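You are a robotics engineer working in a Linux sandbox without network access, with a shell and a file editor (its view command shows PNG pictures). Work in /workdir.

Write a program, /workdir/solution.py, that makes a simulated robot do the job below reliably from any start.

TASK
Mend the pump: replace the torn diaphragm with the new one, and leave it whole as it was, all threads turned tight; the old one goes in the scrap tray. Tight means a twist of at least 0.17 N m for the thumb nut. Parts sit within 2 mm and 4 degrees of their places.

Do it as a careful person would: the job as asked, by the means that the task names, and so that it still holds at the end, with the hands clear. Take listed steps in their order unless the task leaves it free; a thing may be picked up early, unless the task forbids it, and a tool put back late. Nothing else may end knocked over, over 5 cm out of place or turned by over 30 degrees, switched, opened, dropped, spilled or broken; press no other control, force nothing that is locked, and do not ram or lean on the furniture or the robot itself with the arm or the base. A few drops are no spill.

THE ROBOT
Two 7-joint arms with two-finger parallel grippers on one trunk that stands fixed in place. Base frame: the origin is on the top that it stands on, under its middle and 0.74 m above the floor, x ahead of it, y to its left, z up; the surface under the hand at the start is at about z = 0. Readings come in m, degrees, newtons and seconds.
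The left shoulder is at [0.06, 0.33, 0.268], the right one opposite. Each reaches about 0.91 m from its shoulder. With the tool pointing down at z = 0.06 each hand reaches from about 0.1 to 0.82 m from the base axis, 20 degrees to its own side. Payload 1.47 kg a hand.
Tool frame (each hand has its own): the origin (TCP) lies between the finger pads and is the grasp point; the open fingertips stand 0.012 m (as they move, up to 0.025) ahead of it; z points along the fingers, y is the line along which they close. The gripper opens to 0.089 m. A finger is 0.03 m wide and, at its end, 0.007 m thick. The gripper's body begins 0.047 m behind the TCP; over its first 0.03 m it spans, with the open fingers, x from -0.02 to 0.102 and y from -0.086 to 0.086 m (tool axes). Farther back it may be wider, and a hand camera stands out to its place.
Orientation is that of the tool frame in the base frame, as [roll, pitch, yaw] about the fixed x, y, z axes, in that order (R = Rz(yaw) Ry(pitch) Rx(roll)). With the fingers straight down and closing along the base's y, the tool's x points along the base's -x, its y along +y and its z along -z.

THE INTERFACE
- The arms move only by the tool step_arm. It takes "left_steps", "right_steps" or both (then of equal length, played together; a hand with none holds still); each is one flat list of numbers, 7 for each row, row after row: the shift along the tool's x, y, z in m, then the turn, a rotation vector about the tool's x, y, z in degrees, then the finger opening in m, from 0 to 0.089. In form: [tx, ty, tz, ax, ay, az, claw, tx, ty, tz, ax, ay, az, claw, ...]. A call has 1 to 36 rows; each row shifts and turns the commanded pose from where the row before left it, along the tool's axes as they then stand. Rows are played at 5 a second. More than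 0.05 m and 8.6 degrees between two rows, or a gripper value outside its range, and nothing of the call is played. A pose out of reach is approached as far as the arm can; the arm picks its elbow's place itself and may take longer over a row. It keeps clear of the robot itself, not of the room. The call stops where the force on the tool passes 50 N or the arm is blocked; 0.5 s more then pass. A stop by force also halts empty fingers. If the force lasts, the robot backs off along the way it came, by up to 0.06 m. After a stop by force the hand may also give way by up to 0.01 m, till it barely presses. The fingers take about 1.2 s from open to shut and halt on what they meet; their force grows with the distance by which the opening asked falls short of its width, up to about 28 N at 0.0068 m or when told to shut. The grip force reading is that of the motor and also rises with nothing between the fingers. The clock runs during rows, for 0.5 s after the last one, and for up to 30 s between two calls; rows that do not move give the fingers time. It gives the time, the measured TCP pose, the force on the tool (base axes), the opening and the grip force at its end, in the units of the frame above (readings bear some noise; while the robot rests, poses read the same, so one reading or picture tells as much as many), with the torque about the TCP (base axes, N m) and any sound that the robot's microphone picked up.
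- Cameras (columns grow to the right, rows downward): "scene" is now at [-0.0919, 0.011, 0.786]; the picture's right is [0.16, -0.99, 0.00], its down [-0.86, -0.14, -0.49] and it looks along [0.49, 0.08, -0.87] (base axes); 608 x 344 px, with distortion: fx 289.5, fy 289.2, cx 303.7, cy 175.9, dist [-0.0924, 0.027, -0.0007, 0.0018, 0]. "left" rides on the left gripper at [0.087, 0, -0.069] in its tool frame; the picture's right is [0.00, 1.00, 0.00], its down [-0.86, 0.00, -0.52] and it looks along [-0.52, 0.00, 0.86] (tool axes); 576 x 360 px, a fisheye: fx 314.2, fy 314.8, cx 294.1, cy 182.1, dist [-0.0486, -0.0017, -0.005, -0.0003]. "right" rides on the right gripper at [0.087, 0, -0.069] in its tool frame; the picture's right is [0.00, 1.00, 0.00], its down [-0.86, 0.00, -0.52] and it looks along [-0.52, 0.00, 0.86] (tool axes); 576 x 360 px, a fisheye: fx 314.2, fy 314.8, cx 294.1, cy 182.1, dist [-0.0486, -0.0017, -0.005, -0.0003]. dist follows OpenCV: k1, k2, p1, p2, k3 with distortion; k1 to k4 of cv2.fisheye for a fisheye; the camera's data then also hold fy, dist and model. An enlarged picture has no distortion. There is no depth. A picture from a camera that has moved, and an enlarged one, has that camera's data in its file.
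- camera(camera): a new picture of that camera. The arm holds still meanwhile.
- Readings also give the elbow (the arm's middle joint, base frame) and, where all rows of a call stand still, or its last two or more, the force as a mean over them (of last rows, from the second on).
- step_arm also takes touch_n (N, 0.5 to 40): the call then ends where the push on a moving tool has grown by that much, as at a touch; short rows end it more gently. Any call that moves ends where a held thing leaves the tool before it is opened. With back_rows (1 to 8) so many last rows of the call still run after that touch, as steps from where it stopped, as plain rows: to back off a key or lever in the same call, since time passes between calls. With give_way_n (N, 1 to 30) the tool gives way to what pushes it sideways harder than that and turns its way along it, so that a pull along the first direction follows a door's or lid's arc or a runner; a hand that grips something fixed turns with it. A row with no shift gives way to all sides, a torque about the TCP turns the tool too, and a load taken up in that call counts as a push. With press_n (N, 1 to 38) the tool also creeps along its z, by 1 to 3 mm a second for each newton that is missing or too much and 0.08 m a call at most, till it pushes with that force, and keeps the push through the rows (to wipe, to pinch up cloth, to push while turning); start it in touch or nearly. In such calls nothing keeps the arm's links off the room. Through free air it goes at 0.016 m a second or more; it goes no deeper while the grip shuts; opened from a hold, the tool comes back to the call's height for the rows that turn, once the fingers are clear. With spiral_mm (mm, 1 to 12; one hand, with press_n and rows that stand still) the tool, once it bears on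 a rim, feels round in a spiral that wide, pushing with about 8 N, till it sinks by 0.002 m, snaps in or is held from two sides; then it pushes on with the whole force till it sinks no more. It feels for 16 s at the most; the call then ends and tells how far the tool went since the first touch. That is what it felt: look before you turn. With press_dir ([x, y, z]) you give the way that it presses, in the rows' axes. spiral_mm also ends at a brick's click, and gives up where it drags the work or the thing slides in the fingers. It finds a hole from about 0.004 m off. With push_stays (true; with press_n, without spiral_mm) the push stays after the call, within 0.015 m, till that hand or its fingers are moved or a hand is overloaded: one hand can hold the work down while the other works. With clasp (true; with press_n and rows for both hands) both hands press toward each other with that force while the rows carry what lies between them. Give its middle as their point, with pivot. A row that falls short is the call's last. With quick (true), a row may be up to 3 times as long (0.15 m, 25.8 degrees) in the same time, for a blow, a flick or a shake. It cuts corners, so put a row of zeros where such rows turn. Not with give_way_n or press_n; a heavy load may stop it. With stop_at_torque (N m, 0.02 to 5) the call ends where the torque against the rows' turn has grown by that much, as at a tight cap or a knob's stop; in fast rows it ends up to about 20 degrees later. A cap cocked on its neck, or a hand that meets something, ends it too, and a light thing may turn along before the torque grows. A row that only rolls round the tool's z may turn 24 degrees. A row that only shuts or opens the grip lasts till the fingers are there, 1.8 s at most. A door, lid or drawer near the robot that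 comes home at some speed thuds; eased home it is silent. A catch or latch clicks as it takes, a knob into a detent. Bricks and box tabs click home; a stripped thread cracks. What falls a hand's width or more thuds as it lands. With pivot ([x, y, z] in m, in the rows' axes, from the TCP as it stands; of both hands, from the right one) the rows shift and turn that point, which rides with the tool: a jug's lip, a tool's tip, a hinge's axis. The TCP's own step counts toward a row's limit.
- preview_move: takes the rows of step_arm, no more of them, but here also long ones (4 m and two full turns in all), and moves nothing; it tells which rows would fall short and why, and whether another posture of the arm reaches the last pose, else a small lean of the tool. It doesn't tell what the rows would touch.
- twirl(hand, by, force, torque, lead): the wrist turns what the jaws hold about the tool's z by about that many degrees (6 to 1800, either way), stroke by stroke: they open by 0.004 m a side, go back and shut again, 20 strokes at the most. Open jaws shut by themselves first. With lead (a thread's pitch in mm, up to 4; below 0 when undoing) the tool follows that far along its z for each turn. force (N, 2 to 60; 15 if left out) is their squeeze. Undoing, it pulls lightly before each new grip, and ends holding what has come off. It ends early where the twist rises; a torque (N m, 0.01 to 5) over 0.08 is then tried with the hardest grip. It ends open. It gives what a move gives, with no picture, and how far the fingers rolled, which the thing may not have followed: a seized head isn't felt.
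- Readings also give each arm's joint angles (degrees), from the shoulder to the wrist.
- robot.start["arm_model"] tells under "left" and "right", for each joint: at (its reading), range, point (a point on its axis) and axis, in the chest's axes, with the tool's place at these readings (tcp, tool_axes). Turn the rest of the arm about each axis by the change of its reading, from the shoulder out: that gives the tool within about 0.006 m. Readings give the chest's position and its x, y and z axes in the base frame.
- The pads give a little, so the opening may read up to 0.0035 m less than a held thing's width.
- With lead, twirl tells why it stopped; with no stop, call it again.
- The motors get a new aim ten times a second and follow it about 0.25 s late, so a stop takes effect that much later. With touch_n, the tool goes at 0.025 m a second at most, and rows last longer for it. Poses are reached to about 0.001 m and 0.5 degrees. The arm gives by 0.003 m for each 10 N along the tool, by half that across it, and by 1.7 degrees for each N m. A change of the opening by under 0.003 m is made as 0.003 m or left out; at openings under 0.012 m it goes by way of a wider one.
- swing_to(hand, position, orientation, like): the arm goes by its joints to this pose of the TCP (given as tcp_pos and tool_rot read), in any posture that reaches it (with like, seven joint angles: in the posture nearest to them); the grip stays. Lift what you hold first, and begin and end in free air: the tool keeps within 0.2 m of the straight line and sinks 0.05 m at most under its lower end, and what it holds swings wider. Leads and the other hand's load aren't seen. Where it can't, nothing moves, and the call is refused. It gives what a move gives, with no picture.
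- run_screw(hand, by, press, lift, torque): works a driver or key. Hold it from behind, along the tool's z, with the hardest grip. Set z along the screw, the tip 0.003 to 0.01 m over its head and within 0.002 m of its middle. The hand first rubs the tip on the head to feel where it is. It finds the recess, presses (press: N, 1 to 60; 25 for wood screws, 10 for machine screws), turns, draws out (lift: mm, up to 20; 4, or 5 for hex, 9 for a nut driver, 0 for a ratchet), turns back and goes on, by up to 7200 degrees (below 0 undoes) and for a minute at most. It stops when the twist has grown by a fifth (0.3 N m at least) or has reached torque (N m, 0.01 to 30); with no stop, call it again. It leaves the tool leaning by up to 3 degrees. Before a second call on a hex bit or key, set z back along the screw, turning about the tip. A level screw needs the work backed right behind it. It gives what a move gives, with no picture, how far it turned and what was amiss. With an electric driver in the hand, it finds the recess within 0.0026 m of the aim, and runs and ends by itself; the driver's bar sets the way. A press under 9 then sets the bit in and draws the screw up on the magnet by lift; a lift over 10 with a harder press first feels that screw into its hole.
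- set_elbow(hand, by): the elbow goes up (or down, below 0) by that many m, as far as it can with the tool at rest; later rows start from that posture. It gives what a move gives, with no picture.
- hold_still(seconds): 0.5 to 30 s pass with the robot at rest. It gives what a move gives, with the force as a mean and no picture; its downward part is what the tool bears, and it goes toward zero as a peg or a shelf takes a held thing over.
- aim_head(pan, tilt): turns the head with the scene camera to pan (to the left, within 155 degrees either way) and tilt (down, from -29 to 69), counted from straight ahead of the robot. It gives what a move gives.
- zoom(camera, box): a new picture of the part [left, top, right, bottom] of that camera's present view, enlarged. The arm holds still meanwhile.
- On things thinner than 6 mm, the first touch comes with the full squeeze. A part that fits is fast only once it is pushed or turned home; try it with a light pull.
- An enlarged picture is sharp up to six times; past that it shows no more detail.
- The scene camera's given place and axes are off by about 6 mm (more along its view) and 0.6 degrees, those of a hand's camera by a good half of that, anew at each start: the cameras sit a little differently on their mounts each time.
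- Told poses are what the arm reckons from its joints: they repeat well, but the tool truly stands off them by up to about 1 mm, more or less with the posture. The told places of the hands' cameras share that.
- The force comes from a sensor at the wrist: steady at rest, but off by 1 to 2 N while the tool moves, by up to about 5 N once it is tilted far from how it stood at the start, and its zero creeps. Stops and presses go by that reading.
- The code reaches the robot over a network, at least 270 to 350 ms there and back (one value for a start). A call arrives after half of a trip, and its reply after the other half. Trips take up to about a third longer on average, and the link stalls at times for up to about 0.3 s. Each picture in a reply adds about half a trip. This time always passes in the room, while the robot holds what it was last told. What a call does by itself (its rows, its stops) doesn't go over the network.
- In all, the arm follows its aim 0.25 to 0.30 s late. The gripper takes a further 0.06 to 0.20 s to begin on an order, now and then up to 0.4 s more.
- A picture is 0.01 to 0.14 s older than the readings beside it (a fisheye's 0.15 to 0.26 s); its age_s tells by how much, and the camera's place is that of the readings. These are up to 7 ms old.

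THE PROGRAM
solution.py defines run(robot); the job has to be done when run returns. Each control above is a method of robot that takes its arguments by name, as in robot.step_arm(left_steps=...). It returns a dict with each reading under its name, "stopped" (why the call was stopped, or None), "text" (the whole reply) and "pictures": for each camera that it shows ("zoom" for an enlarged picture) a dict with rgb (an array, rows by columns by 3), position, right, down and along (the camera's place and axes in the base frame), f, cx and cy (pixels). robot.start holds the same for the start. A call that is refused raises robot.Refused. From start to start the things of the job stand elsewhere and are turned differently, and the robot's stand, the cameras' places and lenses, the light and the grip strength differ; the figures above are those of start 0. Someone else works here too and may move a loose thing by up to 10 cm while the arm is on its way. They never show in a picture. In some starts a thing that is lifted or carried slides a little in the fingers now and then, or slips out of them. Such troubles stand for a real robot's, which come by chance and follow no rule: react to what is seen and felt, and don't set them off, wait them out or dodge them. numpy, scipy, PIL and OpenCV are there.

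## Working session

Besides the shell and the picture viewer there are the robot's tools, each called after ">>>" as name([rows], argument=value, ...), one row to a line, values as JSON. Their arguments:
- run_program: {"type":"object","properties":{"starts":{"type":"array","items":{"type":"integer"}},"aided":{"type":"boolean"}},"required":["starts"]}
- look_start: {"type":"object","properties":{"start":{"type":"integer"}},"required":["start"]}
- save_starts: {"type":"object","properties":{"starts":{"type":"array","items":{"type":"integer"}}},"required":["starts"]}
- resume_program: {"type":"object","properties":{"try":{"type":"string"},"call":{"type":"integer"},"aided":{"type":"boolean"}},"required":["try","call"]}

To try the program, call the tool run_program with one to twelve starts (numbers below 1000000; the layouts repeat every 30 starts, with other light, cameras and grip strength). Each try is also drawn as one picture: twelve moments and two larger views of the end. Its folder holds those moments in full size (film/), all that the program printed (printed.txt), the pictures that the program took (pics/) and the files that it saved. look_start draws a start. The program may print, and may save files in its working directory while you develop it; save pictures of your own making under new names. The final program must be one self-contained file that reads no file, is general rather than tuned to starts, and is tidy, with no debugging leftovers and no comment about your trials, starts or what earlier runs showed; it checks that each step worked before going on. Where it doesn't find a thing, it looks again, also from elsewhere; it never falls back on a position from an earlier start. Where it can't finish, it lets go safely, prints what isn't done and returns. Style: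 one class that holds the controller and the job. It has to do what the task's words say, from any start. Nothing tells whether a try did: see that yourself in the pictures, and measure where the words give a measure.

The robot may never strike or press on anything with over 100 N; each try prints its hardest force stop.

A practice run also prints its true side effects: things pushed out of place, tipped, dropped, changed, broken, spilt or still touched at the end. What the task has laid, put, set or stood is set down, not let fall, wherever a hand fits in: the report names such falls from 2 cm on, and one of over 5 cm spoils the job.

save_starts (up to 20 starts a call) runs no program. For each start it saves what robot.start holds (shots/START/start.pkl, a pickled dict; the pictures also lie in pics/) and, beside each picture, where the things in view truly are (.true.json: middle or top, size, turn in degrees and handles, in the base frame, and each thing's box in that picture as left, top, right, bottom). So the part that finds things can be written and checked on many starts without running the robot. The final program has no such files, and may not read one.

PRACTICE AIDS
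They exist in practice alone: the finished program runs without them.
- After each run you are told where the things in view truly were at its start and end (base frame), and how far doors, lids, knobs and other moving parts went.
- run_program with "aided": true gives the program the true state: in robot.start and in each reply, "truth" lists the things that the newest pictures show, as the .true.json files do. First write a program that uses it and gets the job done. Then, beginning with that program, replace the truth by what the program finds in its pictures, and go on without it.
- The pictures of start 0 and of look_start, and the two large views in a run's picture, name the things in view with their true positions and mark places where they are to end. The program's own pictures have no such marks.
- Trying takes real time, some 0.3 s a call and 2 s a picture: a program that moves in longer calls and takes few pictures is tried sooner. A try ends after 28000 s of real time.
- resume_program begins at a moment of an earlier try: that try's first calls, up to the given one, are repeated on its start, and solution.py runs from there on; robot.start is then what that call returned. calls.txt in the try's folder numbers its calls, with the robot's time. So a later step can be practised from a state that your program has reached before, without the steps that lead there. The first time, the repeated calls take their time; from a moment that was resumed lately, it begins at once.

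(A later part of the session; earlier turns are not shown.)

```bash
cd /workdir && ls && cat build.sh pr.sh && sed -n 1,420p main.py
```

```text
build.sh
c1.py
cal0.pkl
cal25_left.pkl
cal25_right.pkl
dev
geo.py
main.py
main_v1.py
mont.py
o1.py
o2.py
o3.py
o4.py
o5.py
o6.py
off.py
pics
pr.sh
runs
shots
solution.py
start0
summ.py
surv_left.pkl
surv_right.pkl
t1.py
t2.py
t3.py
t4.py
t5.py
#!/bin/sh
cat main.py dev/trace.py > solution.py
#!/bin/sh
# pr.sh run [from] [to]
sed -e 's/ *| *\(left\|right\) joints allow.*//' -e 's/ *\(left\|right\) joints allow.*//' -e 's/STOP stopped in row \([0-9]*\) ([a-z]* hand): \(.\{0,45\}\).*/STOP \1 \2/' -e 's/move<//' -e "s/{'touch_n': \([0-9]*\)}/T\1/" runs/$1/trace.txt | awk -v a=${2:-0} -v b=${3:-99999} '{ if ($1 ~ /^[0-9]+$/) n=$1+0; if (n>=a && n<=b) print }' | cut -c1-${W:-190}
"""Mend the pump: take it apart, swap the diaphragm, build it up again and tighten the nuts.

Things are described as a few solids each. The same description is used to find a thing in a
picture (by colour first, then by its edges) and to keep the gripper clear of it.
Poses are 4 x 4 matrices in the base frame, in metres; angles are in degrees.
"""
from itertools import product
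from types import SimpleNamespace as Record

import cv2
import numpy as np
from numpy.linalg import inv, norm
from scipy.spatial.transform import Rotation

MM = 0.001
SIDE = {"left": 1, "right": -1}
SHOULDER = np.array([0.06, 0.33])
REST = np.array([0.33, 0.42, 0.35])     # the left hand's place out of the way
TRAVEL_Z = 0.15                         # the TCP clears the pump here, with any part in hand
HOVER_TIPS = 0.04                       # the fingertips clear every loose part here
STUD_TOP = 0.098
THREAD_PITCH = 1 * MM
THREAD_TURNS = 6
STROKE = 300                            # wrist roll between two grips of a nut
TWIST = 0.25                            # N m; a nut is tight from 0.17 on
CELL = 3 * MM                           # the bench is mapped in cells of this size
BENCH = np.stack(np.meshgrid(np.arange(-0.1, 0.7, CELL), np.arange(-0.6, 0.6, CELL)), axis=-1)
TRIES = 5


def frame(shift=(0, 0, 0), turn=(0, 0, 0)):
    pose = np.eye(4)
    pose[:3, :3] = Rotation.from_rotvec(turn, degrees=True).as_matrix()
    pose[:3, 3] = shift
    return pose


def upright(position, yaw=0):
    return frame(position, (0, 0, yaw))


def pointing_down(position, heading):
    """The tool pose with the fingers straight down and the camera's side toward the heading."""
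    return upright(position, heading) @ frame(turn=(180, 0, 0))


def raised(pose, height):
    return frame((0, 0, height)) @ pose


def apply(pose, points):
    return points @ np.swapaxes(pose[..., :3, :3], -1, -2) + pose[..., None, :3, 3]


def yaw_of(pose):
    return np.degrees(np.arctan2(pose[1, 0], pose[0, 0]))


def turn_of(pose):
    return Rotation.from_matrix(pose[:3, :3]).as_rotvec(degrees=True)


def wrap(angle, period=360):
    return (angle + period / 2) % period - period / 2


def ramp(value, low, high):
    return np.clip((value - low) / (high - low), 0, 1)


def span(half, step):
    return np.arange(-(half // step), half // step + 1) * step


def block(x, y, z, colour=None, corner=0, wall=np.inf, edges=True):
    """An upright solid from its extents in mm, with rounded corners and hollow if asked."""
    low, high = np.sort(np.array([x, y, z], float) * MM, axis=1).T
    return Record(middle=(low + high) / 2, half=(high - low) / 2, corner=corner * MM,
                  wall=wall * MM, colour=colour, edges=edges)


def disc(radius, z, colour=None, y=0, **more):
    return block((-radius, radius), (y - radius, y + radius), z, colour, radius, **more)


def corners_of(solid):
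    return solid.middle + solid.half * list(product((-1, 1), repeat=3))


def rim(solid):
    """Points along a solid's outline in plan, and the outline's direction at each."""
    straight, radius = solid.half[:2] - solid.corner, solid.corner
    points, tangents = [], []
    for quarter, signs in enumerate([(1, 1), (-1, 1), (-1, -1), (1, -1)]):
        count = int(np.ceil(radius / MM))
        angles = (quarter + (np.arange(count) + 0.5) / max(count, 1)) * np.pi / 2
        for normal in np.c_[np.cos(angles), np.sin(angles)]:
            points.append(straight * signs + radius * normal)
            tangents.append((-normal[1], normal[0]))
        along = np.array([(-1, 0), (0, -1), (1, 0), (0, 1)][quarter])
        start = straight * signs + radius * np.array([along[1], -along[0]])
        for distance in np.arange(MM, 2 * straight[quarter % 2], 2 * MM):
            points.append(start + distance * along)
            tangents.append(along)
    return np.array(points) + solid.middle[:2], np.array(tangents, float)


def solid_at(solids, points, margin=0.0):
    """The index of the last solid that holds each point, or -1."""
    index = np.full(points.shape[:-1], -1)
    for number, solid in enumerate(solids):
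        beyond = np.abs(points - solid.middle) - solid.half
        plan = beyond[..., :2] + solid.corner
        gap = norm(np.maximum(plan, 0), axis=-1) + np.minimum(plan.max(-1), 0) - solid.corner
        index[(gap < margin) & (gap > -solid.wall - margin) & (beyond[..., 2] < min(margin, 0))] = number
    return index


def shadowed(solids, points, eye):
    """Which points have one of the solids between them and the eye."""
    hidden = np.zeros(len(points), bool)
    rays = eye - points + 1e-9
    for solid in solids:
        walls = np.array([(solid.middle + side * solid.half - points) / rays for side in (-1, 1)])
        enter, leave = np.maximum(walls.min(0).max(1), 0), walls.max(0).min(1)
        hit = (leave > enter) & ~hidden
        shares = np.linspace(enter[hit], leave[hit], 14, axis=1)[:, 1:-1, None]
        hidden[hit] = (solid_at([solid], points[hit, None] + shares * rays[hit, None], -0.05 * MM) == 0).any(1)
    return hidden


def top_of(thing, pose, plan, margin=0.0):
    """The height of a thing's upper surface over points in plan, and the solid that forms it."""
    heights = apply(pose, thing.corners)[:, 2]
    levels = np.arange(heights.max() - MM / 2, heights.min(), -MM)
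    columns = np.dstack([np.repeat(plan[:, None], len(levels), 1), np.tile(levels, (len(plan), 1))])
    index = solid_at(thing.solids, apply(inv(pose), columns), margin)
    first = (index >= 0).argmax(1)
    index = index[np.arange(len(plan)), first]
    return np.where(index >= 0, levels[first] + MM / 2, 0), index


def describe(name, solids, period, threaded=False, **more):
    """A thing with its edges; period is the turn after which it looks the same (0: round)."""
    edges, tangents = [], []
    for solid in (s for s in solids if s.edges):
        low, high = solid.middle[2] - solid.half[2], solid.middle[2] + solid.half[2]
        points, along = rim(solid)
        for z in (low, high):
            edges += [(*point, z) for point in points]
            tangents += [(*direction, 0) for direction in along]
        if not solid.corner:
            for signs, z in product(product((-1, 1), (-1, 1)), np.arange(low + MM, high, 2 * MM)):
                edges.append((*(solid.middle[:2] + solid.half[:2] * signs), z))
                tangents.append((0, 0, 1))
    edges = np.array(edges)
    return Record(name=name, solids=solids, period=period, edges=edges, tangents=np.array(tangents),
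                  corners=np.concatenate([corners_of(solid) for solid in solids]),
                  radius=norm(edges[:, :2], axis=1).max(), height=edges[:, 2].max(), threaded=threaded,
                  pose=None, lost=False, **more)


class PumpMender:
    """The controller of both arms and the job that it does."""

    def __init__(self, robot):
        self.robot = robot
        self.state = robot.start
        self.hand = "left"
        self.opening = {hand: min(robot.start[hand + "_finger_gap"], 0.089) for hand in SIDE}
        self.mount = {hand: inv(self.tool(hand)) @ self.told_pose(robot.start["pictures"][hand])
                      for hand in SIDE}
        self.scene_shift = np.eye(4)
        self.bench_colour = {}
        self.pump_for = {}
        self.clutter = np.zeros(BENCH.shape[:2])
        self.held = None
        self.in_hand = None
        self.clearness = 1.0
        self.describe_things()

    # ------------------------------------------------------------------ the things of the job

    def describe_things(self):
        """Sizes in mm. The pump's x runs from its stack to its motor, its y along the studs."""
        wide, long, studs = (-27, 27), (-37, 37), (-29, 29)
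        base = [block((-40, 125), (-55, 55), (0, 4), "slate"), block((27, 95), (-17, 17), (4, 45), edges=False)]
        base += [disc(3, (50, STUD_TOP / MM), y=y) for y in studs]

        def plate(z):
            return [block(wide, long, (z, z + 20), "pale")] + [disc(3.5, (z, z + 20), y=y) for y in studs]

        def head(z):
            return ([block(wide, long, (z, z + 18), "dark")] + [disc(3.5, (z, z + 18), y=y) for y in studs]
                    + [block((-19 * s, -13 * s), (37 * s, 50 * s), (z + 6, z + 12), edges=False) for s in (-1, 1)])

        def nut(z, y=0):
            return [disc(7, (z, z + 5), "brass", y), disc(12.5, (z + 5, z + 15), "brass", y),
                    disc(3.25, (z, z + 15), y=y)]

        def diaphragm(name, colour):
            return describe(name, [disc(21, (0, 4), colour), disc(8, (4, 14))], 0,
                            seat=frame((0, 0, 0.046)), width=0.016, opening=0.032, grip_z=0.0315)

        valves = [disc(7, (20, 30), "blue", y) for y in (-11, 11)] + [disc(4.5, (29, 30), y=y) for y in (-11, 11)]
        self.whole_pump = describe("pump", base + [block(wide, long, (4, 50), "pale")]
                                   + plate(50) + head(70) + nut(88, -29) + nut(88, 29), 360)
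        self.pump = describe("pump body", base + [block(wide, long, (4, 46)), block(wide, long, (46, 50), wall=5)], 360)
        self.tray = describe("scrap tray", [block((-50, 50), (-38, 38), (0, 4), "brass", 7, edges=False),
                                            block((-53, 53), (-40.5, 40.5), (0, 20), "brass", 8, 3, edges=False),
                                            block((-55, 55), (-42.5, 42.5), (20, 20.5), "brass", 10, 4)], 180)
        self.old = diaphragm("torn diaphragm", "pale")
        self.new = diaphragm("new diaphragm", "red")
        self.plate = describe("valve plate", plate(0) + valves, 180,
                              seat=frame((0, 0, 0.05)), width=0.054, opening=0.074, grip_z=0.0255)
        self.head = describe("pump head", head(0), 180,
                             seat=frame((0, 0, 0.07)), width=0.054, opening=0.074, grip_z=0.0255)
        self.nuts = [describe(name + " thumb nut", nut(0), 0, True, seat=frame((0, y * MM, 0.088)),
                              width=0.025, opening=0.04, grip_z=0.029)
                     for name, y in zip(("first", "second"), studs)]
        self.things = [self.pump, self.tray, self.old, self.new, self.plate, self.head, *self.nuts]

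    def seat_of(self, thing):
        return self.pump.pose @ thing.seat

    def on_seat(self, thing):
        """Whether the thing was last known to be at its place in the pump, or above it."""
        offset = thing.pose[:3, 3] - self.seat_of(thing)[:3, 3]
        return norm(offset[:2]) < 3 * MM and offset[2] > -3 * MM

    @staticmethod
    def fingertip(gap):
        """How far the fingertips stand ahead of the TCP at an opening."""
        return np.interp(gap, (0.024, 0.04, 0.054, 0.07, 0.089), (0.0254, 0.0244, 0.0224, 0.0189, 0.0124))

    def gripper(self, gap):
        """The fingers, their links and last the gripper's body, as solids in the tool frame."""
        tip, inner = self.fingertip(gap) / MM, gap / MM / 2
        parts = [(13, 0, 8, 0), (16, 0, 15, 15), (18, 4, 30, 35), (20, 15, 50, 52)]
        solids = [block((-half, half), (side * (inner + near), side * (inner + far)), (tip - back - 25, tip - back))
                  for (half, near, far, back), side in product(parts, (-1, 1))]
        return solids + [block((-20, 102), (-86, 86), (-77, -47))]

    # ------------------------------------------------------------------ moving

    def call(self, control, **arguments):
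        self.state = getattr(self.robot, control)(**arguments)
        return self.state["stopped"]

    def read(self, name):
        return np.array(self.state[f"{self.hand}_{name}"])

    def tool(self, hand=None):
        hand = hand or self.hand
        turn = Rotation.from_euler("xyz", self.state[hand + "_tool_rot"], degrees=True)
        return frame(self.state[hand + "_tcp_pos"], turn.as_rotvec(degrees=True))

    def wind(self):
        """How far the wrist is from the middle of its range; it grows with the heading."""
        return SIDE[self.hand] * self.read("joint angles")[6]

    def flat(self, steps):
        """Rows in whole tenths of a millimetre and of a degree; each makes up for the one before."""
        rows, owed = [], np.eye(4)
        for step in steps:
            wanted = owed @ step
            shift, turn = wanted[:3, 3].round(4), turn_of(wanted).round(1)
            owed = inv(frame(shift, turn)) @ wanted
            rows += [*shift, *turn, self.opening[self.hand]]
        return {self.hand + "_steps": [float(value) for value in rows]}

    def play(self, steps, **options):
        """Plays steps given in the tool frame. Returns why they were stopped, or None."""
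        for first in range(0, len(steps), 36):
            stopped = self.call("step_arm", **self.flat(steps[first:first + 36]), **options)
            if stopped:
                return stopped
        return None

    def steps_to(self, goal, pace, turn_pace=8.0):
        """A straight way to a pose that turns the way round in which the wrist has room."""
        start = self.tool()
        turn = wrap(yaw_of(goal) - yaw_of(start) + self.wind()) - self.wind()
        leans = [turn_of(pose @ inv(pointing_down((0, 0, 0), yaw_of(pose)))) for pose in (start, goal)]
        shift, tilt = goal[:3, 3] - start[:3, 3], leans[1] - leans[0]
        count = int(max(norm(shift) / pace, (abs(turn) + norm(tilt)) / turn_pace)) + 1
        poses = [frame(start[:3, 3] + share * shift, leans[0] + share * tilt)
                 @ pointing_down((0, 0, 0), yaw_of(start) + share * turn)
                 for share in np.linspace(0, 1, count + 1)]
        return [inv(before) @ after for before, after in zip(poses, poses[1:])]

    def move(self, goal, pace=0.03, **options):
        return self.play(self.steps_to(goal, pace), **options)

    def lift(self, height, pace=0.02, **options):
        return self.move(raised(self.tool(), height), pace, **options)

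    def roll(self, angle, advance=0.0, pace=23.5, **options):
        count = int(abs(angle) / pace) + 1
        return self.play([frame((0, 0, advance / count), (0, 0, angle / count))] * count, **options)

    def jaws(self, opening):
        self.opening[self.hand] = opening
        self.play([frame()])

    def reaches(self, goal):
        """Whether the arm can get over a pose, down to it and up again."""
        drop = max(TRAVEL_Z - goal[2, 3], 0)
        steps = self.steps_to(raised(goal, drop), 0.05, 20)
        steps += [frame((0, 0, way * drop / 3)) for way in (1, 1, 1, -1, -1, -1)]
        return "short" not in self.robot.preview_move(**self.flat(steps))["text"]

    def travel(self, goal):
        """Goes up, over and down to a pose. Returns whether it got there."""
        start = self.tool()
        level = max(TRAVEL_Z, start[2, 3], goal[2, 3])
        legs = [raised(start, level - start[2, 3]), raised(goal, level - goal[2, 3]), goal]
        for leg, pace in zip(legs, (0.02, 0.03 if self.held else 0.04, 0.03)):
            way = inv(self.tool()) @ leg
            if norm(way[:3, 3]) < 3 * MM and norm(turn_of(way)) < 1.5:
                continue
            if self.move(leg, pace) or norm(self.tool()[:3, 3] - leg[:3, 3]) > 5 * MM:
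                return False
        return True

    def rest(self):
        place = REST * (1, SIDE[self.hand], 1)
        if norm(self.tool()[:3, 3] - place) > 0.02:
            self.travel(pointing_down(place, -110 * SIDE[self.hand]))

    def use(self, hand):
        if hand != self.hand:
            self.rest()
            self.hand = hand
        self.pump.pose = self.pump_for.get(hand, self.pump.pose)

    def ease(self, hand, places):
        """How far places in plan lie inside the part of the bench on which a hand works well."""
        places = np.asarray(places)[..., :2] * (1, SIDE[hand])
        distance = norm(places - SHOULDER, axis=-1)
        return np.min([distance - 0.21, 0.72 - distance, places @ (1, 0.6) - 0.08], axis=0)

    def use_hand_for(self, *things):
        """Keeps the present hand if it reaches the things well, else takes the better one."""
        ease = {hand: self.ease(hand, [thing.pose[:3, 3] for thing in things]).min() for hand in SIDE}
        if ease[self.hand] < 0.03:
            self.use(max(ease, key=ease.get))

    # ------------------------------------------------------------------ pictures

    @staticmethod
    def told_pose(picture):
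        pose = np.eye(4)
        pose[:3] = np.stack([picture[key] for key in ("right", "down", "along", "position")], axis=1)
        return pose

    def look(self, middle, radius, camera=None):
        """An enlarged picture of a ball of that radius, with the maps that finding needs."""
        camera = camera or self.hand
        if camera == "scene":
            lens = self.robot.camera(camera=camera)["pictures"][camera]
            pose = self.scene_shift @ self.told_pose(lens)
        else:
            self.call("hold_still", seconds=0.5)
            lens = self.robot.start["pictures"][camera]
            pose = self.tool() @ self.mount[camera]
        ray = apply(inv(pose), np.array([middle]))[0]
        size = np.array(lens["rgb"].shape[1::-1])
        centre = lens["f"] * np.arctan2(ray[:2], ray[2]) + (lens["cx"], lens["cy"])
        half = np.clip(lens["f"] * np.arctan(radius / norm(ray)), 30, size[1] / 2)
        centre = np.clip(centre, half, size - half)
        box = [int(value) for value in (*(centre - half), *(centre + half))]
        picture = self.robot.zoom(camera=camera, box=box)["pictures"]["zoom"]
        view = Record(camera=camera, pose=pose, tool=self.tool(), gap=float(self.read("finger_gap")),
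                      rgb=picture["rgb"].astype(np.float32), f=picture["f"],
                      centre=np.array([picture["cx"], picture["cy"]]))
        self.prepare(view)
        return view

    def prepare(self, view):
        """Marks what the gripper hides and sorts the colours, relative to the bench's own."""
        view.hidden = np.zeros(view.rgb.shape[:2], np.float32)
        if view.camera != "scene":
            for solid in self.gripper(view.gap)[:-1]:
                self.cover(view, view.hidden, apply(view.tool, corners_of(solid)))
        red, green, blue = np.log(cv2.GaussianBlur(view.rgb, (0, 0), 1) + 4).transpose(2, 0, 1)
        tones = np.dstack([red - green, blue - green, green])
        if view.camera not in self.bench_colour:
            usual = np.median(tones[::4, ::4], axis=(0, 1))
            self.bench_colour[view.camera] = np.median(tones[norm((tones - usual)[..., :2], axis=2) < 0.2], axis=0)
        warm, cool, light = (tones - self.bench_colour[view.camera]).transpose(2, 0, 1)
        grey = ramp(cool, 0.04, 0.16) * ramp(warm, -0.6, -0.45)
        colours = dict(bench=ramp(abs(warm), 0.2, 0.12) * ramp(abs(cool), 0.26, 0.16) * ramp(light, -1.1, -0.8),
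                       red=ramp(warm, 0.28, 0.45) * ramp(cool, -0.5, -0.3),
                       brass=ramp(cool, -0.25, -0.5),
                       blue=ramp(warm, -0.4, -0.6),
                       slate=ramp(cool, 0.25, 0.42) * ramp(light, -0.1, -0.4),
                       dark=grey * ramp(light, -0.3, -0.6),
                       pale=grey * ramp(light, -0.8, -0.5))
        view.colours = {name: (share * (1 - view.hidden)).astype(np.float32) for name, share in colours.items()}

    @staticmethod
    def project(view, points):
        return view.f * points[..., :2] / np.maximum(points[..., 2:], 0.01) + view.centre

    def cover(self, view, mask, points):
        pixels = self.project(view, apply(inv(view.pose), points))
        cv2.fillConvexPoly(mask, cv2.convexHull(pixels.round().astype(np.int32)), 1)

    @staticmethod
    def sample(image, pixels, outside=0):
        flat = pixels.reshape(-1, *pixels.shape[-2:]).astype(np.float32)
        values = cv2.remap(image, flat, None, cv2.INTER_LINEAR, borderValue=outside)
        return values.reshape(pixels.shape[:-1] + image.shape[2:])

    def contrast(self, view, pixels, normals, blur):
        """The step in colour across the given directions at these pixels, in grey levels."""
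        smooth = cv2.GaussianBlur(view.rgb, (0, 0), blur)
        slopes = [self.sample(cv2.Sobel(smooth, -1, 1 - axis, axis), pixels) * normals[..., axis, None]
                  for axis in (0, 1)]
```

```bash
cd /workdir && sed -n 420,800p main.py
```

```text
                  for axis in (0, 1)]
        return norm(slopes[0] + slopes[1], axis=-1) * blur / 4

    def visible_edges(self, view, thing, seen):
        """The edge points in sight of a thing at a pose in the camera's frame, and their normals."""
        clear = ~shadowed(thing.solids, thing.edges, inv(seen)[:3, 3])
        points = apply(seen, thing.edges)
        pixels = self.project(view, points)
        in_tool = apply(inv(view.tool) @ view.pose, points)
        between_fingers = (abs(in_tool[:, 1]) < view.gap / 2) & (view.camera != "scene")
        covered = self.sample(view.hidden, pixels, outside=2)
        clear &= (covered < 0.5) | ((covered < 1.01) & between_fingers)
        tangents = self.project(view, apply(seen, thing.edges + 0.1 * MM * thing.tangents)) - pixels
        normals = tangents[:, ::-1] * (1, -1) / (norm(tangents, axis=1)[:, None] + 1e-9)
        return thing.edges[clear], normals[clear]

    def snap(self, view, thing, poses, tolerance):
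        """Of many poses close together, the one whose edges lie best on the picture's."""
        seen = inv(view.pose) @ poses
        usual = seen[len(seen) // 2]
        edges, normals = self.visible_edges(view, thing, usual)
        if len(edges) < 10:
            return poses[len(poses) // 2]
        blur = np.clip(tolerance * view.f / usual[2, 3], 1, 8)
        step = self.contrast(view, self.project(view, apply(seen, edges)), normals, blur)
        return poses[(step / (step + 20)).mean(1).argmax()]

    def match(self, view, thing, seen, reach):
        """Looks across each edge of the thing for the picture's edge, up to reach away."""
        edges, normals = self.visible_edges(view, thing, seen)
        if len(edges) < 10:
            return None
        points = apply(seen, edges)
        scale = view.f / points[:, 2]
        offsets = np.linspace(-1, 1, 41) * np.maximum(reach * scale, 3)[:, None]
        pixels = self.project(view, points)[:, None] + offsets[..., None] * normals[:, None]
        step = self.contrast(view, pixels, normals[:, None], 1.2)
        best = (step * np.exp(-np.linspace(-0.6, 0.6, 41) ** 2)).argmax(1)
        rows = np.arange(len(edges))
        weight = step[rows, best] / (step[rows, best] + 12) * (best % 40 > 0)
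        return Record(edges=edges, normals=normals, pixels=pixels[rows, best], weight=weight, scale=scale)

    def fit(self, views, thing, seen_at, spread, first=None):
        """Adjusts numbers until the thing's edges lie on those of the pictures.

        seen_at(numbers, view) is the thing's pose in that camera's frame, spread how far each
        number may well be from zero. Returns the numbers and the share of edges that agree.
        """
        spread = np.array(spread, float)
        numbers = np.zeros(len(spread))

        def errors(trial):
            return np.concatenate([
                ((self.project(view, apply(seen_at(trial * spread, view), m.edges)) - m.pixels) * m.normals).sum(1)
                / m.scale for view, m in zip(views, matches)]) / MM

        for reach in (2.5, 1.8, 1.2, 0.8):
            poses = first or [seen_at(numbers * spread, view) for view in views]
            matches = [self.match(view, thing, seen, reach * MM) for view, seen in zip(views, poses)]
            if None in matches:
                return numbers * spread, 0.0
            strength = np.concatenate([m.weight for m in matches])
            blur = np.concatenate([np.maximum(0.25, 0.6 / m.scale / MM) for m in matches])
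            for width in (8, 4, 2, 1) if first else (reach / 2, reach / 3):
                error = errors(numbers)
                slopes = np.array([errors(numbers + 0.01 * unit) - error for unit in np.eye(len(spread))]) / 0.01
                weighted = slopes * strength / (1 + (error / width) ** 2)
                numbers -= np.linalg.solve(weighted @ slopes.T + np.eye(len(spread)), weighted @ error + numbers)
            first = None
        return numbers * spread, float(np.mean(strength * np.exp(-0.5 * (errors(numbers) / blur) ** 2)))

    def settle(self, view, thing, pose, spread):
        """Fits a pose to one picture; spread holds three shifts and three turns in its own frame."""
        numbers, agreement = self.fit(
            [view], thing, lambda x, v: inv(v.pose) @ pose @ frame(x[:3], x[3:]), spread)
        return pose @ frame(numbers[:3], numbers[3:]), agreement

    def home_in(self, view, thing, pose, reach, depth=0.0):
        """Finds an upright thing by its edges within reach of a pose; depth frees its height."""
        step = max(reach / 12, MM / 2)
        turns = span(5, 2.5) if thing.period else [0]
        nearby = np.array([upright((x, y, 0), yaw) for x, y, yaw
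                           in product(span(reach, step), span(reach, step), turns)])
        pose = self.snap(view, thing, pose @ nearby, 0.7 * step)
        return self.settle(view, thing, pose, (5 * MM, 5 * MM, depth, 0, 0, 5 if thing.period else 0))

    @staticmethod
    def skin(thing):
        """Points on a thing's top, grouped by colour, and a ring of points just outside it."""
        step = thing.radius / 12
        plan = np.array(list(product(span(thing.radius * 1.4, step), repeat=2)))
        height, index = top_of(thing, np.eye(4), plan)
        colours = np.array([solid.colour for solid in thing.solids] + [None])[index]
        groups = {colour: np.c_[plan, height][colours == colour] for colour in sorted(set(colours) - {None})}
        main = max(groups, key=lambda colour: len(groups[colour]))
        inside = (index >= 0).astype(np.uint8).reshape(int(np.sqrt(len(plan))), -1)
        distance = cv2.distanceTransform(1 - inside, cv2.DIST_L2, 3).ravel()
        ring = np.c_[plan, np.full(len(plan), np.median(groups[main][:, 2]))][(distance > 1.5) & (distance < 3.5)]
        patches = [(colour, points, 1 / len(groups)) for colour, points in groups.items()] + [(main, ring, -0.5)]
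        return [(colour, points[::len(points) // 40 + 1], weight) for colour, points, weight in patches]

    def likeness(self, view, skin, poses):
        """How well the picture's colours suit a thing at each of these poses, up to 1."""
        seen = inv(view.pose) @ poses
        return sum(weight * self.sample(view.colours[colour], self.project(view, apply(seen, points))).mean(-1)
                   for colour, points, weight in skin)

    def candidates(self, view, thing, near, radius):
        """The best fits of a thing standing within radius of a place: (pose, likeness, agreement)."""
        skin = self.skin(thing)
        step = max(min(thing.radius / 8, 8 * MM), radius / 70)
        plan = np.array(list(product(span(radius, step), repeat=2))) + near[:2]
        floor = self.on_bench(self.relief(thing, clutter=False), plan)
        poses = np.array([[upright((0, 0, 0), yaw)] * len(plan) for yaw in np.arange(0, thing.period or 1, 7.5)])
        poses[..., :3, 3] = np.c_[plan, floor]
        scores = np.concatenate([self.likeness(view, skin, layer) for layer in poses])
        poses = poses.reshape(-1, 4, 4)
        found = []
        while len(found) < 3 and scores.max() > 0.25:
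            rough = poses[scores.argmax()]
            scores[norm(poses[:, :2, 3] - rough[:2, 3], axis=1) < thing.radius * 0.7] = 0
            pose, agreement = self.home_in(view, thing, rough, 1.5 * step)
            found.append((pose, float(self.likeness(view, skin, pose)), agreement))
        return found

    def find(self, view, thing, near, radius):
        """Updates a thing's pose from a picture. Returns whether it was seen."""
        found = [(likeness + agreement, pose) for pose, likeness, agreement
                 in self.candidates(view, thing, near, radius) if likeness > 0.35 and agreement > 0.25]
        twins = [nut for nut in self.nuts if nut is not thing and thing.threaded]
        found = [(score, pose) for score, pose in found
                 if all(norm(twin.pose[:3, 3] - pose[:3, 3]) > 0.015 for twin in twins)]
        if not found:
            return False
        pose = max(found, key=lambda entry: entry[0])[1]
        if thing.period == 180 and thing.pose is not None and abs(wrap(yaw_of(pose) - yaw_of(thing.pose))) > 90:
            pose = pose @ frame(turn=(0, 0, 180))
        thing.pose = pose
        return True

    # ------------------------------------------------------------------ room on the bench

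    @staticmethod
    def on_bench(grid, plan):
        cells = np.clip(np.rint((plan - BENCH[0, 0]) / CELL).astype(int), 0, np.array(grid.shape[::-1]) - 1)
        return grid[cells[..., 1], cells[..., 0]]

    def relief(self, without, clutter=True):
        """The height of everything on the bench but one thing."""
        heights = self.clutter * clutter
        for thing in self.things:
            if thing is not without and thing is not self.held and thing.pose is not None:
                near = norm(BENCH - thing.pose[:2, 3], axis=2) < thing.radius + 2 * CELL
                heights[near] = np.maximum(heights[near], top_of(thing, thing.pose, BENCH[near], CELL / 3)[0])
        return heights

    def map_clutter(self, view):
        """Takes whatever is neither bare bench nor a known thing as an obstacle; big ones as tall."""
        bare = view.colours["bench"].copy()
        for thing in (self.whole_pump, self.tray, self.new):
            around = thing.corners[:, None] + 6 * MM * np.array(list(product((-1, 1), (-1, 1), (0,))))
            self.cover(view, bare, apply(thing.pose, around.reshape(-1, 3)))
        ground = np.dstack([BENCH, np.zeros(BENCH.shape[:2])])
        taken = self.sample(bare, self.project(view, apply(inv(view.pose), ground))) < 0.5
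        taken = cv2.morphologyEx(taken.astype(np.uint8), cv2.MORPH_OPEN, np.ones((3, 3), np.uint8))
        big = cv2.morphologyEx(cv2.morphologyEx(taken, cv2.MORPH_CLOSE, np.ones((5, 5), np.uint8)),
                               cv2.MORPH_OPEN, np.ones((25, 25), np.uint8))
        self.clutter = np.where(big, 0.3, 0.05 * taken)

    @staticmethod
    def distance_to(obstacles):
        return cv2.distanceTransform((~obstacles).astype(np.uint8), cv2.DIST_L2, 5) * CELL

    def room(self, thing, relief, places, headings, height):
        """The least gap beside the open gripper with its TCP at a height, by heading and place."""
        gaps = np.full((len(headings), len(places)), np.inf)
        for solid in self.gripper(thing.opening):
            free = self.distance_to(relief > height - solid.middle[2] - solid.half[2] - MM)
            probes = np.array(list(product(*[np.linspace(-half, half, int(half / 0.006) + 2)
                                             for half in solid.half[:2]], [0]))) + solid.middle
            for row, heading in zip(gaps, headings):
                turned = apply(pointing_down((0, 0, 0), heading), probes)[:, :2]
                np.minimum(row, self.on_bench(free, places[:, None] + turned).min(1), out=row)
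        return gaps

    def awkwardness(self, headings):
        """A cost for headings that wind the wrist far or swing the camera away from the robot."""
        wind = abs(wrap(headings - yaw_of(self.tool()) + self.wind()))
        return 0.1 * ramp(wind, 30, 120) + 2 * ramp(wind, 120, 165) + 0.4 * ramp(abs(wrap(headings)), 90, 0)

    def roomy_grips(self, thing, pose):
        """The tool poses that hold a thing standing at a pose, the roomiest first."""
        headings = yaw_of(pose) + np.array([-90, 90]) if thing.period else np.arange(0, 360, 15)
        position = pose[:3, 3] + (0, 0, thing.grip_z)
        gaps = self.room(thing, self.relief(thing), position[None, :2], headings, position[2])[:, 0]
        cost = self.awkwardness(headings) + ramp(gaps, 0.02, 0) + (gaps < CELL)
        return [pointing_down(position, heading) for heading in headings[np.argsort(cost)]]

    def free_place(self, thing):
        """A pose on bare bench near the pump for the held thing, with room to take it up again."""
        relief = self.relief(thing)
        places = np.array(list(product(span(0.3, 0.012), repeat=2))) + self.pump.pose[:2, 3]
        around = self.on_bench(self.distance_to(relief > 0), places) - thing.radius
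        ease = self.ease(self.hand, places)
        possible = (around > 0.005) & (ease > 0)
        if not possible.any():
            raise RuntimeError(f"there is no room for the {thing.name}")
        places, around, ease = places[possible], around[possible], ease[possible]
        headings = np.arange(0, 360, 30)
        gaps = self.room(thing, relief, places, headings, thing.grip_z)
        cost = (self.awkwardness(headings)[:, None] + 3 * ramp(gaps, 0.025, 0) + ramp(around, 0.04, 0)
                + ramp(ease, 0.06, 0) + 2 * norm(places - self.pump.pose[:2, 3], axis=1))
        for _ in range(4 * TRIES):
            heading, place = np.unravel_index(cost.argmin(), cost.shape)
            pose = self.standing((*places[place], 0), headings[heading])
            if self.reaches(pose @ inv(self.in_hand)):
                return pose
            cost[heading] += 5 * (norm(places - places[place], axis=1) < 0.06)
        raise RuntimeError(f"no free place for the {thing.name} is within reach")

    # ------------------------------------------------------------------ getting to know the bench

    def scan_bench(self):
        """Finds the pump, the tray and the new diaphragm with the scene camera."""
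        wanted = [self.whole_pump, self.tray, self.new]
        for pan, tilt in ((0, 60), (30, 58), (-30, 58), (0, 45)):
            self.call("aim_head", pan=pan, tilt=tilt)
            middle = np.array([0.25, 0.3 * np.sin(np.radians(pan)), 0])
            view = self.look(middle, 0.33, "scene")
            for thing in wanted:
                if thing.pose is None:
                    self.find(view, thing, middle, 0.3)
            if all(thing.pose is not None for thing in wanted):
                return view
        missing = [thing.name for thing in wanted if thing.pose is None]
        raise RuntimeError("could not find the " + " and the ".join(missing))

    def survey(self):
        """Views the pump from all round, to get its pose and the hand camera's true mounting."""
        pump, hand = self.whole_pump, self.hand
        for start in (135, 115):
            views, poses = [], []
            for turn, height in ((0, 0.2), (85, 0.15), (170, 0.2), (255, 0.15)):
                heading = yaw_of(self.tool()) + start - turn - self.wind()
                go = self.move if turn else self.travel
                go(pointing_down(pump.pose[:3, 3] + (0, 0, height), heading))
                view = self.look(pump.pose[:3, 3] + (0, 0, 0.05), 0.1 if views else 0.16)
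                pose, agreement = self.home_in(view, pump, pump.pose, 0.03, depth=4 * MM)
                if agreement > 0.4:
                    views.append(view)
                    poses.append(pose)
            if len(views) < 3:
                continue
            guess = upright((*np.mean([pose[:2, 3] for pose in poses], axis=0), 0), yaw_of(poses[0]))
            numbers, agreement = self.fit(
                views, pump, lambda x, v: inv(v.pose @ frame(x[:3], x[3:6])) @ guess @ upright((*x[6:8], 0), x[8]),
                [4 * MM] * 3 + [0.3] * 3 + [0.02, 0.02, 5], [inv(v.pose) @ pose for v, pose in zip(views, poses)])
            if agreement > 0.25:
                self.mount[hand] = self.mount[hand] @ frame(numbers[:3], numbers[3:6])
                pump.pose = self.pump_for[hand] = guess @ upright((*numbers[6:8], 0), numbers[8])
                return
        raise RuntimeError("could not measure the pump")

    def get_bearings(self):
        for hand in SIDE:
            self.hand = hand
            self.rest()
        view = self.scan_bench()
        rough = self.whole_pump.pose
        places = [thing.pose[:3, 3] for thing in (self.whole_pump, self.tray, self.new)]
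        for hand in sorted(SIDE, key=lambda hand: self.ease(hand, places).min()):
            self.use(hand)
            self.survey()
        self.use(self.hand)
        self.scene_shift = frame(self.pump.pose[:3, 3] - rough[:3, 3])
        view.pose = self.scene_shift @ view.pose
        for thing in (self.tray, self.new):
            thing.pose = self.scene_shift @ thing.pose
        for thing in (self.old, self.plate, self.head, *self.nuts):
            thing.pose = self.seat_of(thing)
        self.map_clutter(view)

    def search(self, thing):
        """Looks for a thing that is not where it was, from one viewpoint after another."""
        near = thing.pose[:3, 3] * (1, 1, 0)
        for radius, heading in ((0.14, yaw_of(self.tool())), (0.14, None), (0.14, 180),
                                (0.3, None), (0.3, -90 * SIDE[self.hand]), (0.3, 180)):
            if heading is None:
                self.rest()
            else:
                self.travel(pointing_down((*np.clip(near[:2], (0.18, -0.25), (0.4, 0.25)), 0.25), heading))
            if self.find(self.look(near, radius, "scene" if heading is None else None), thing, near, radius):
                thing.lost = False
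                return
        raise RuntimeError(f"could not find the {thing.name}")

    # ------------------------------------------------------------------ taking and putting

    def standing(self, position, heading):
        """The held thing's upright pose at a position when the tool has that heading."""
        return upright(position, heading - yaw_of(inv(self.in_hand)))

    def grasp(self, thing):
        """Shuts the jaws. Returns whether they hold something of the thing's width."""
        self.jaws(0.0)
        return abs(self.read("finger_gap") - thing.width + MM) < 3 * MM

    def let_go(self, thing):
        if self.held:
            thing.pose = self.tool() @ self.in_hand
        self.held = None
        self.jaws(thing.opening)

    def still_held(self):
        """Checks the grip; a thing that has left it is to be looked for near the hand."""
        if self.held and self.read("finger_gap") < self.held.width - 5 * MM:
            print(f"The {self.held.name} has left the fingers.")
            thing = self.held
            self.let_go(thing)
            thing.lost = True
        return self.held is not None

    def hold(self, thing, pose, clearness=1.0):
        """Notes how a gripped thing lies in the hand, and how well a picture agreed with that."""
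        self.held, self.in_hand, self.clearness = thing, inv(self.tool()) @ pose, clearness

    def look_at(self, thing, pose, margin=0.012):
        return self.look(apply(pose, np.array([(0, 0, thing.height / 2)]))[0], thing.radius + margin)

    def check_hold(self):
        """Looks whether the held thing has slid between the pads, and if so measures it anew."""
        thing = self.held
        view = self.look_at(thing, self.tool() @ self.in_hand)
        if not self.still_held():
            return False
        expected = view.tool @ self.in_hand
        pose, agreement = self.settle(view, thing, expected, (MM, MM, 0, 0, 0, 0))
        if norm(pose[:3, 3] - expected[:3, 3]) < 0.4 * MM and agreement > 0.75 * self.clearness:
            return True
        pads = frame((0, 0, 0.015))

        def slid(x, y, z, pitch):
            return view.tool @ pads @ frame((x, y, z), (0, pitch, 0)) @ inv(pads) @ self.in_hand

        slides = list(product(span(8 * MM, MM), [0], span(10 * MM, MM), span(20, 4)))
        poses = np.array([slid(*slide) for slide in slides])
        rough = slides[int(norm(poses - self.snap(view, thing, poses, 0.6 * MM), axis=(1, 2)).argmin())]
        numbers, agreement = self.fit([view], thing, lambda x, v: inv(v.pose) @ slid(*(rough + x)),
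                                      (3 * MM, 0.5 * MM, 3 * MM, 6))
        self.hold(thing, slid(*(rough + numbers)), agreement)
        print(f"The {thing.name} has slid in the fingers.")
        return True

    def seat_heading(self):
        """The heading at which the fingers pass between the studs, with the wrist least wound."""
        headings = yaw_of(self.pump.pose) + np.array([-90, 90])
        return headings[self.awkwardness(headings).argmin()]

    def reach_down(self, grip):
        """Lowers the open hand round a thing. Returns whether nothing was in the way."""
        start = self.tool()
        self.move(raised(grip, start[2, 3] - grip[2, 3]))
        if self.move(grip, 4 * MM, touch_n=5):
            self.lift(start[2, 3] - self.tool()[2, 3])
            return False
        return True

    def draw_off(self, thing, pose):
        """Lifts a gripped thing clear of the studs; one that sticks is taken back down."""
        start = self.tool()
        self.hold(thing, pose)
        stopped = self.lift(TRAVEL_Z - start[2, 3], 0.008, touch_n=10)
        if self.still_held() and stopped:
            self.move(start, 4 * MM, touch_n=4)
        return not stopped

    def take_from_pump(self, thing):
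        pose = upright(self.seat_of(thing)[:3, 3], yaw_of(thing.pose))
        grip = pointing_down(pose[:3, 3] + (0, 0, thing.grip_z), self.seat_heading())
        self.opening[self.hand] = thing.opening
        return (self.travel(raised(grip, thing.height + 0.005)) and self.reach_down(grip)
```

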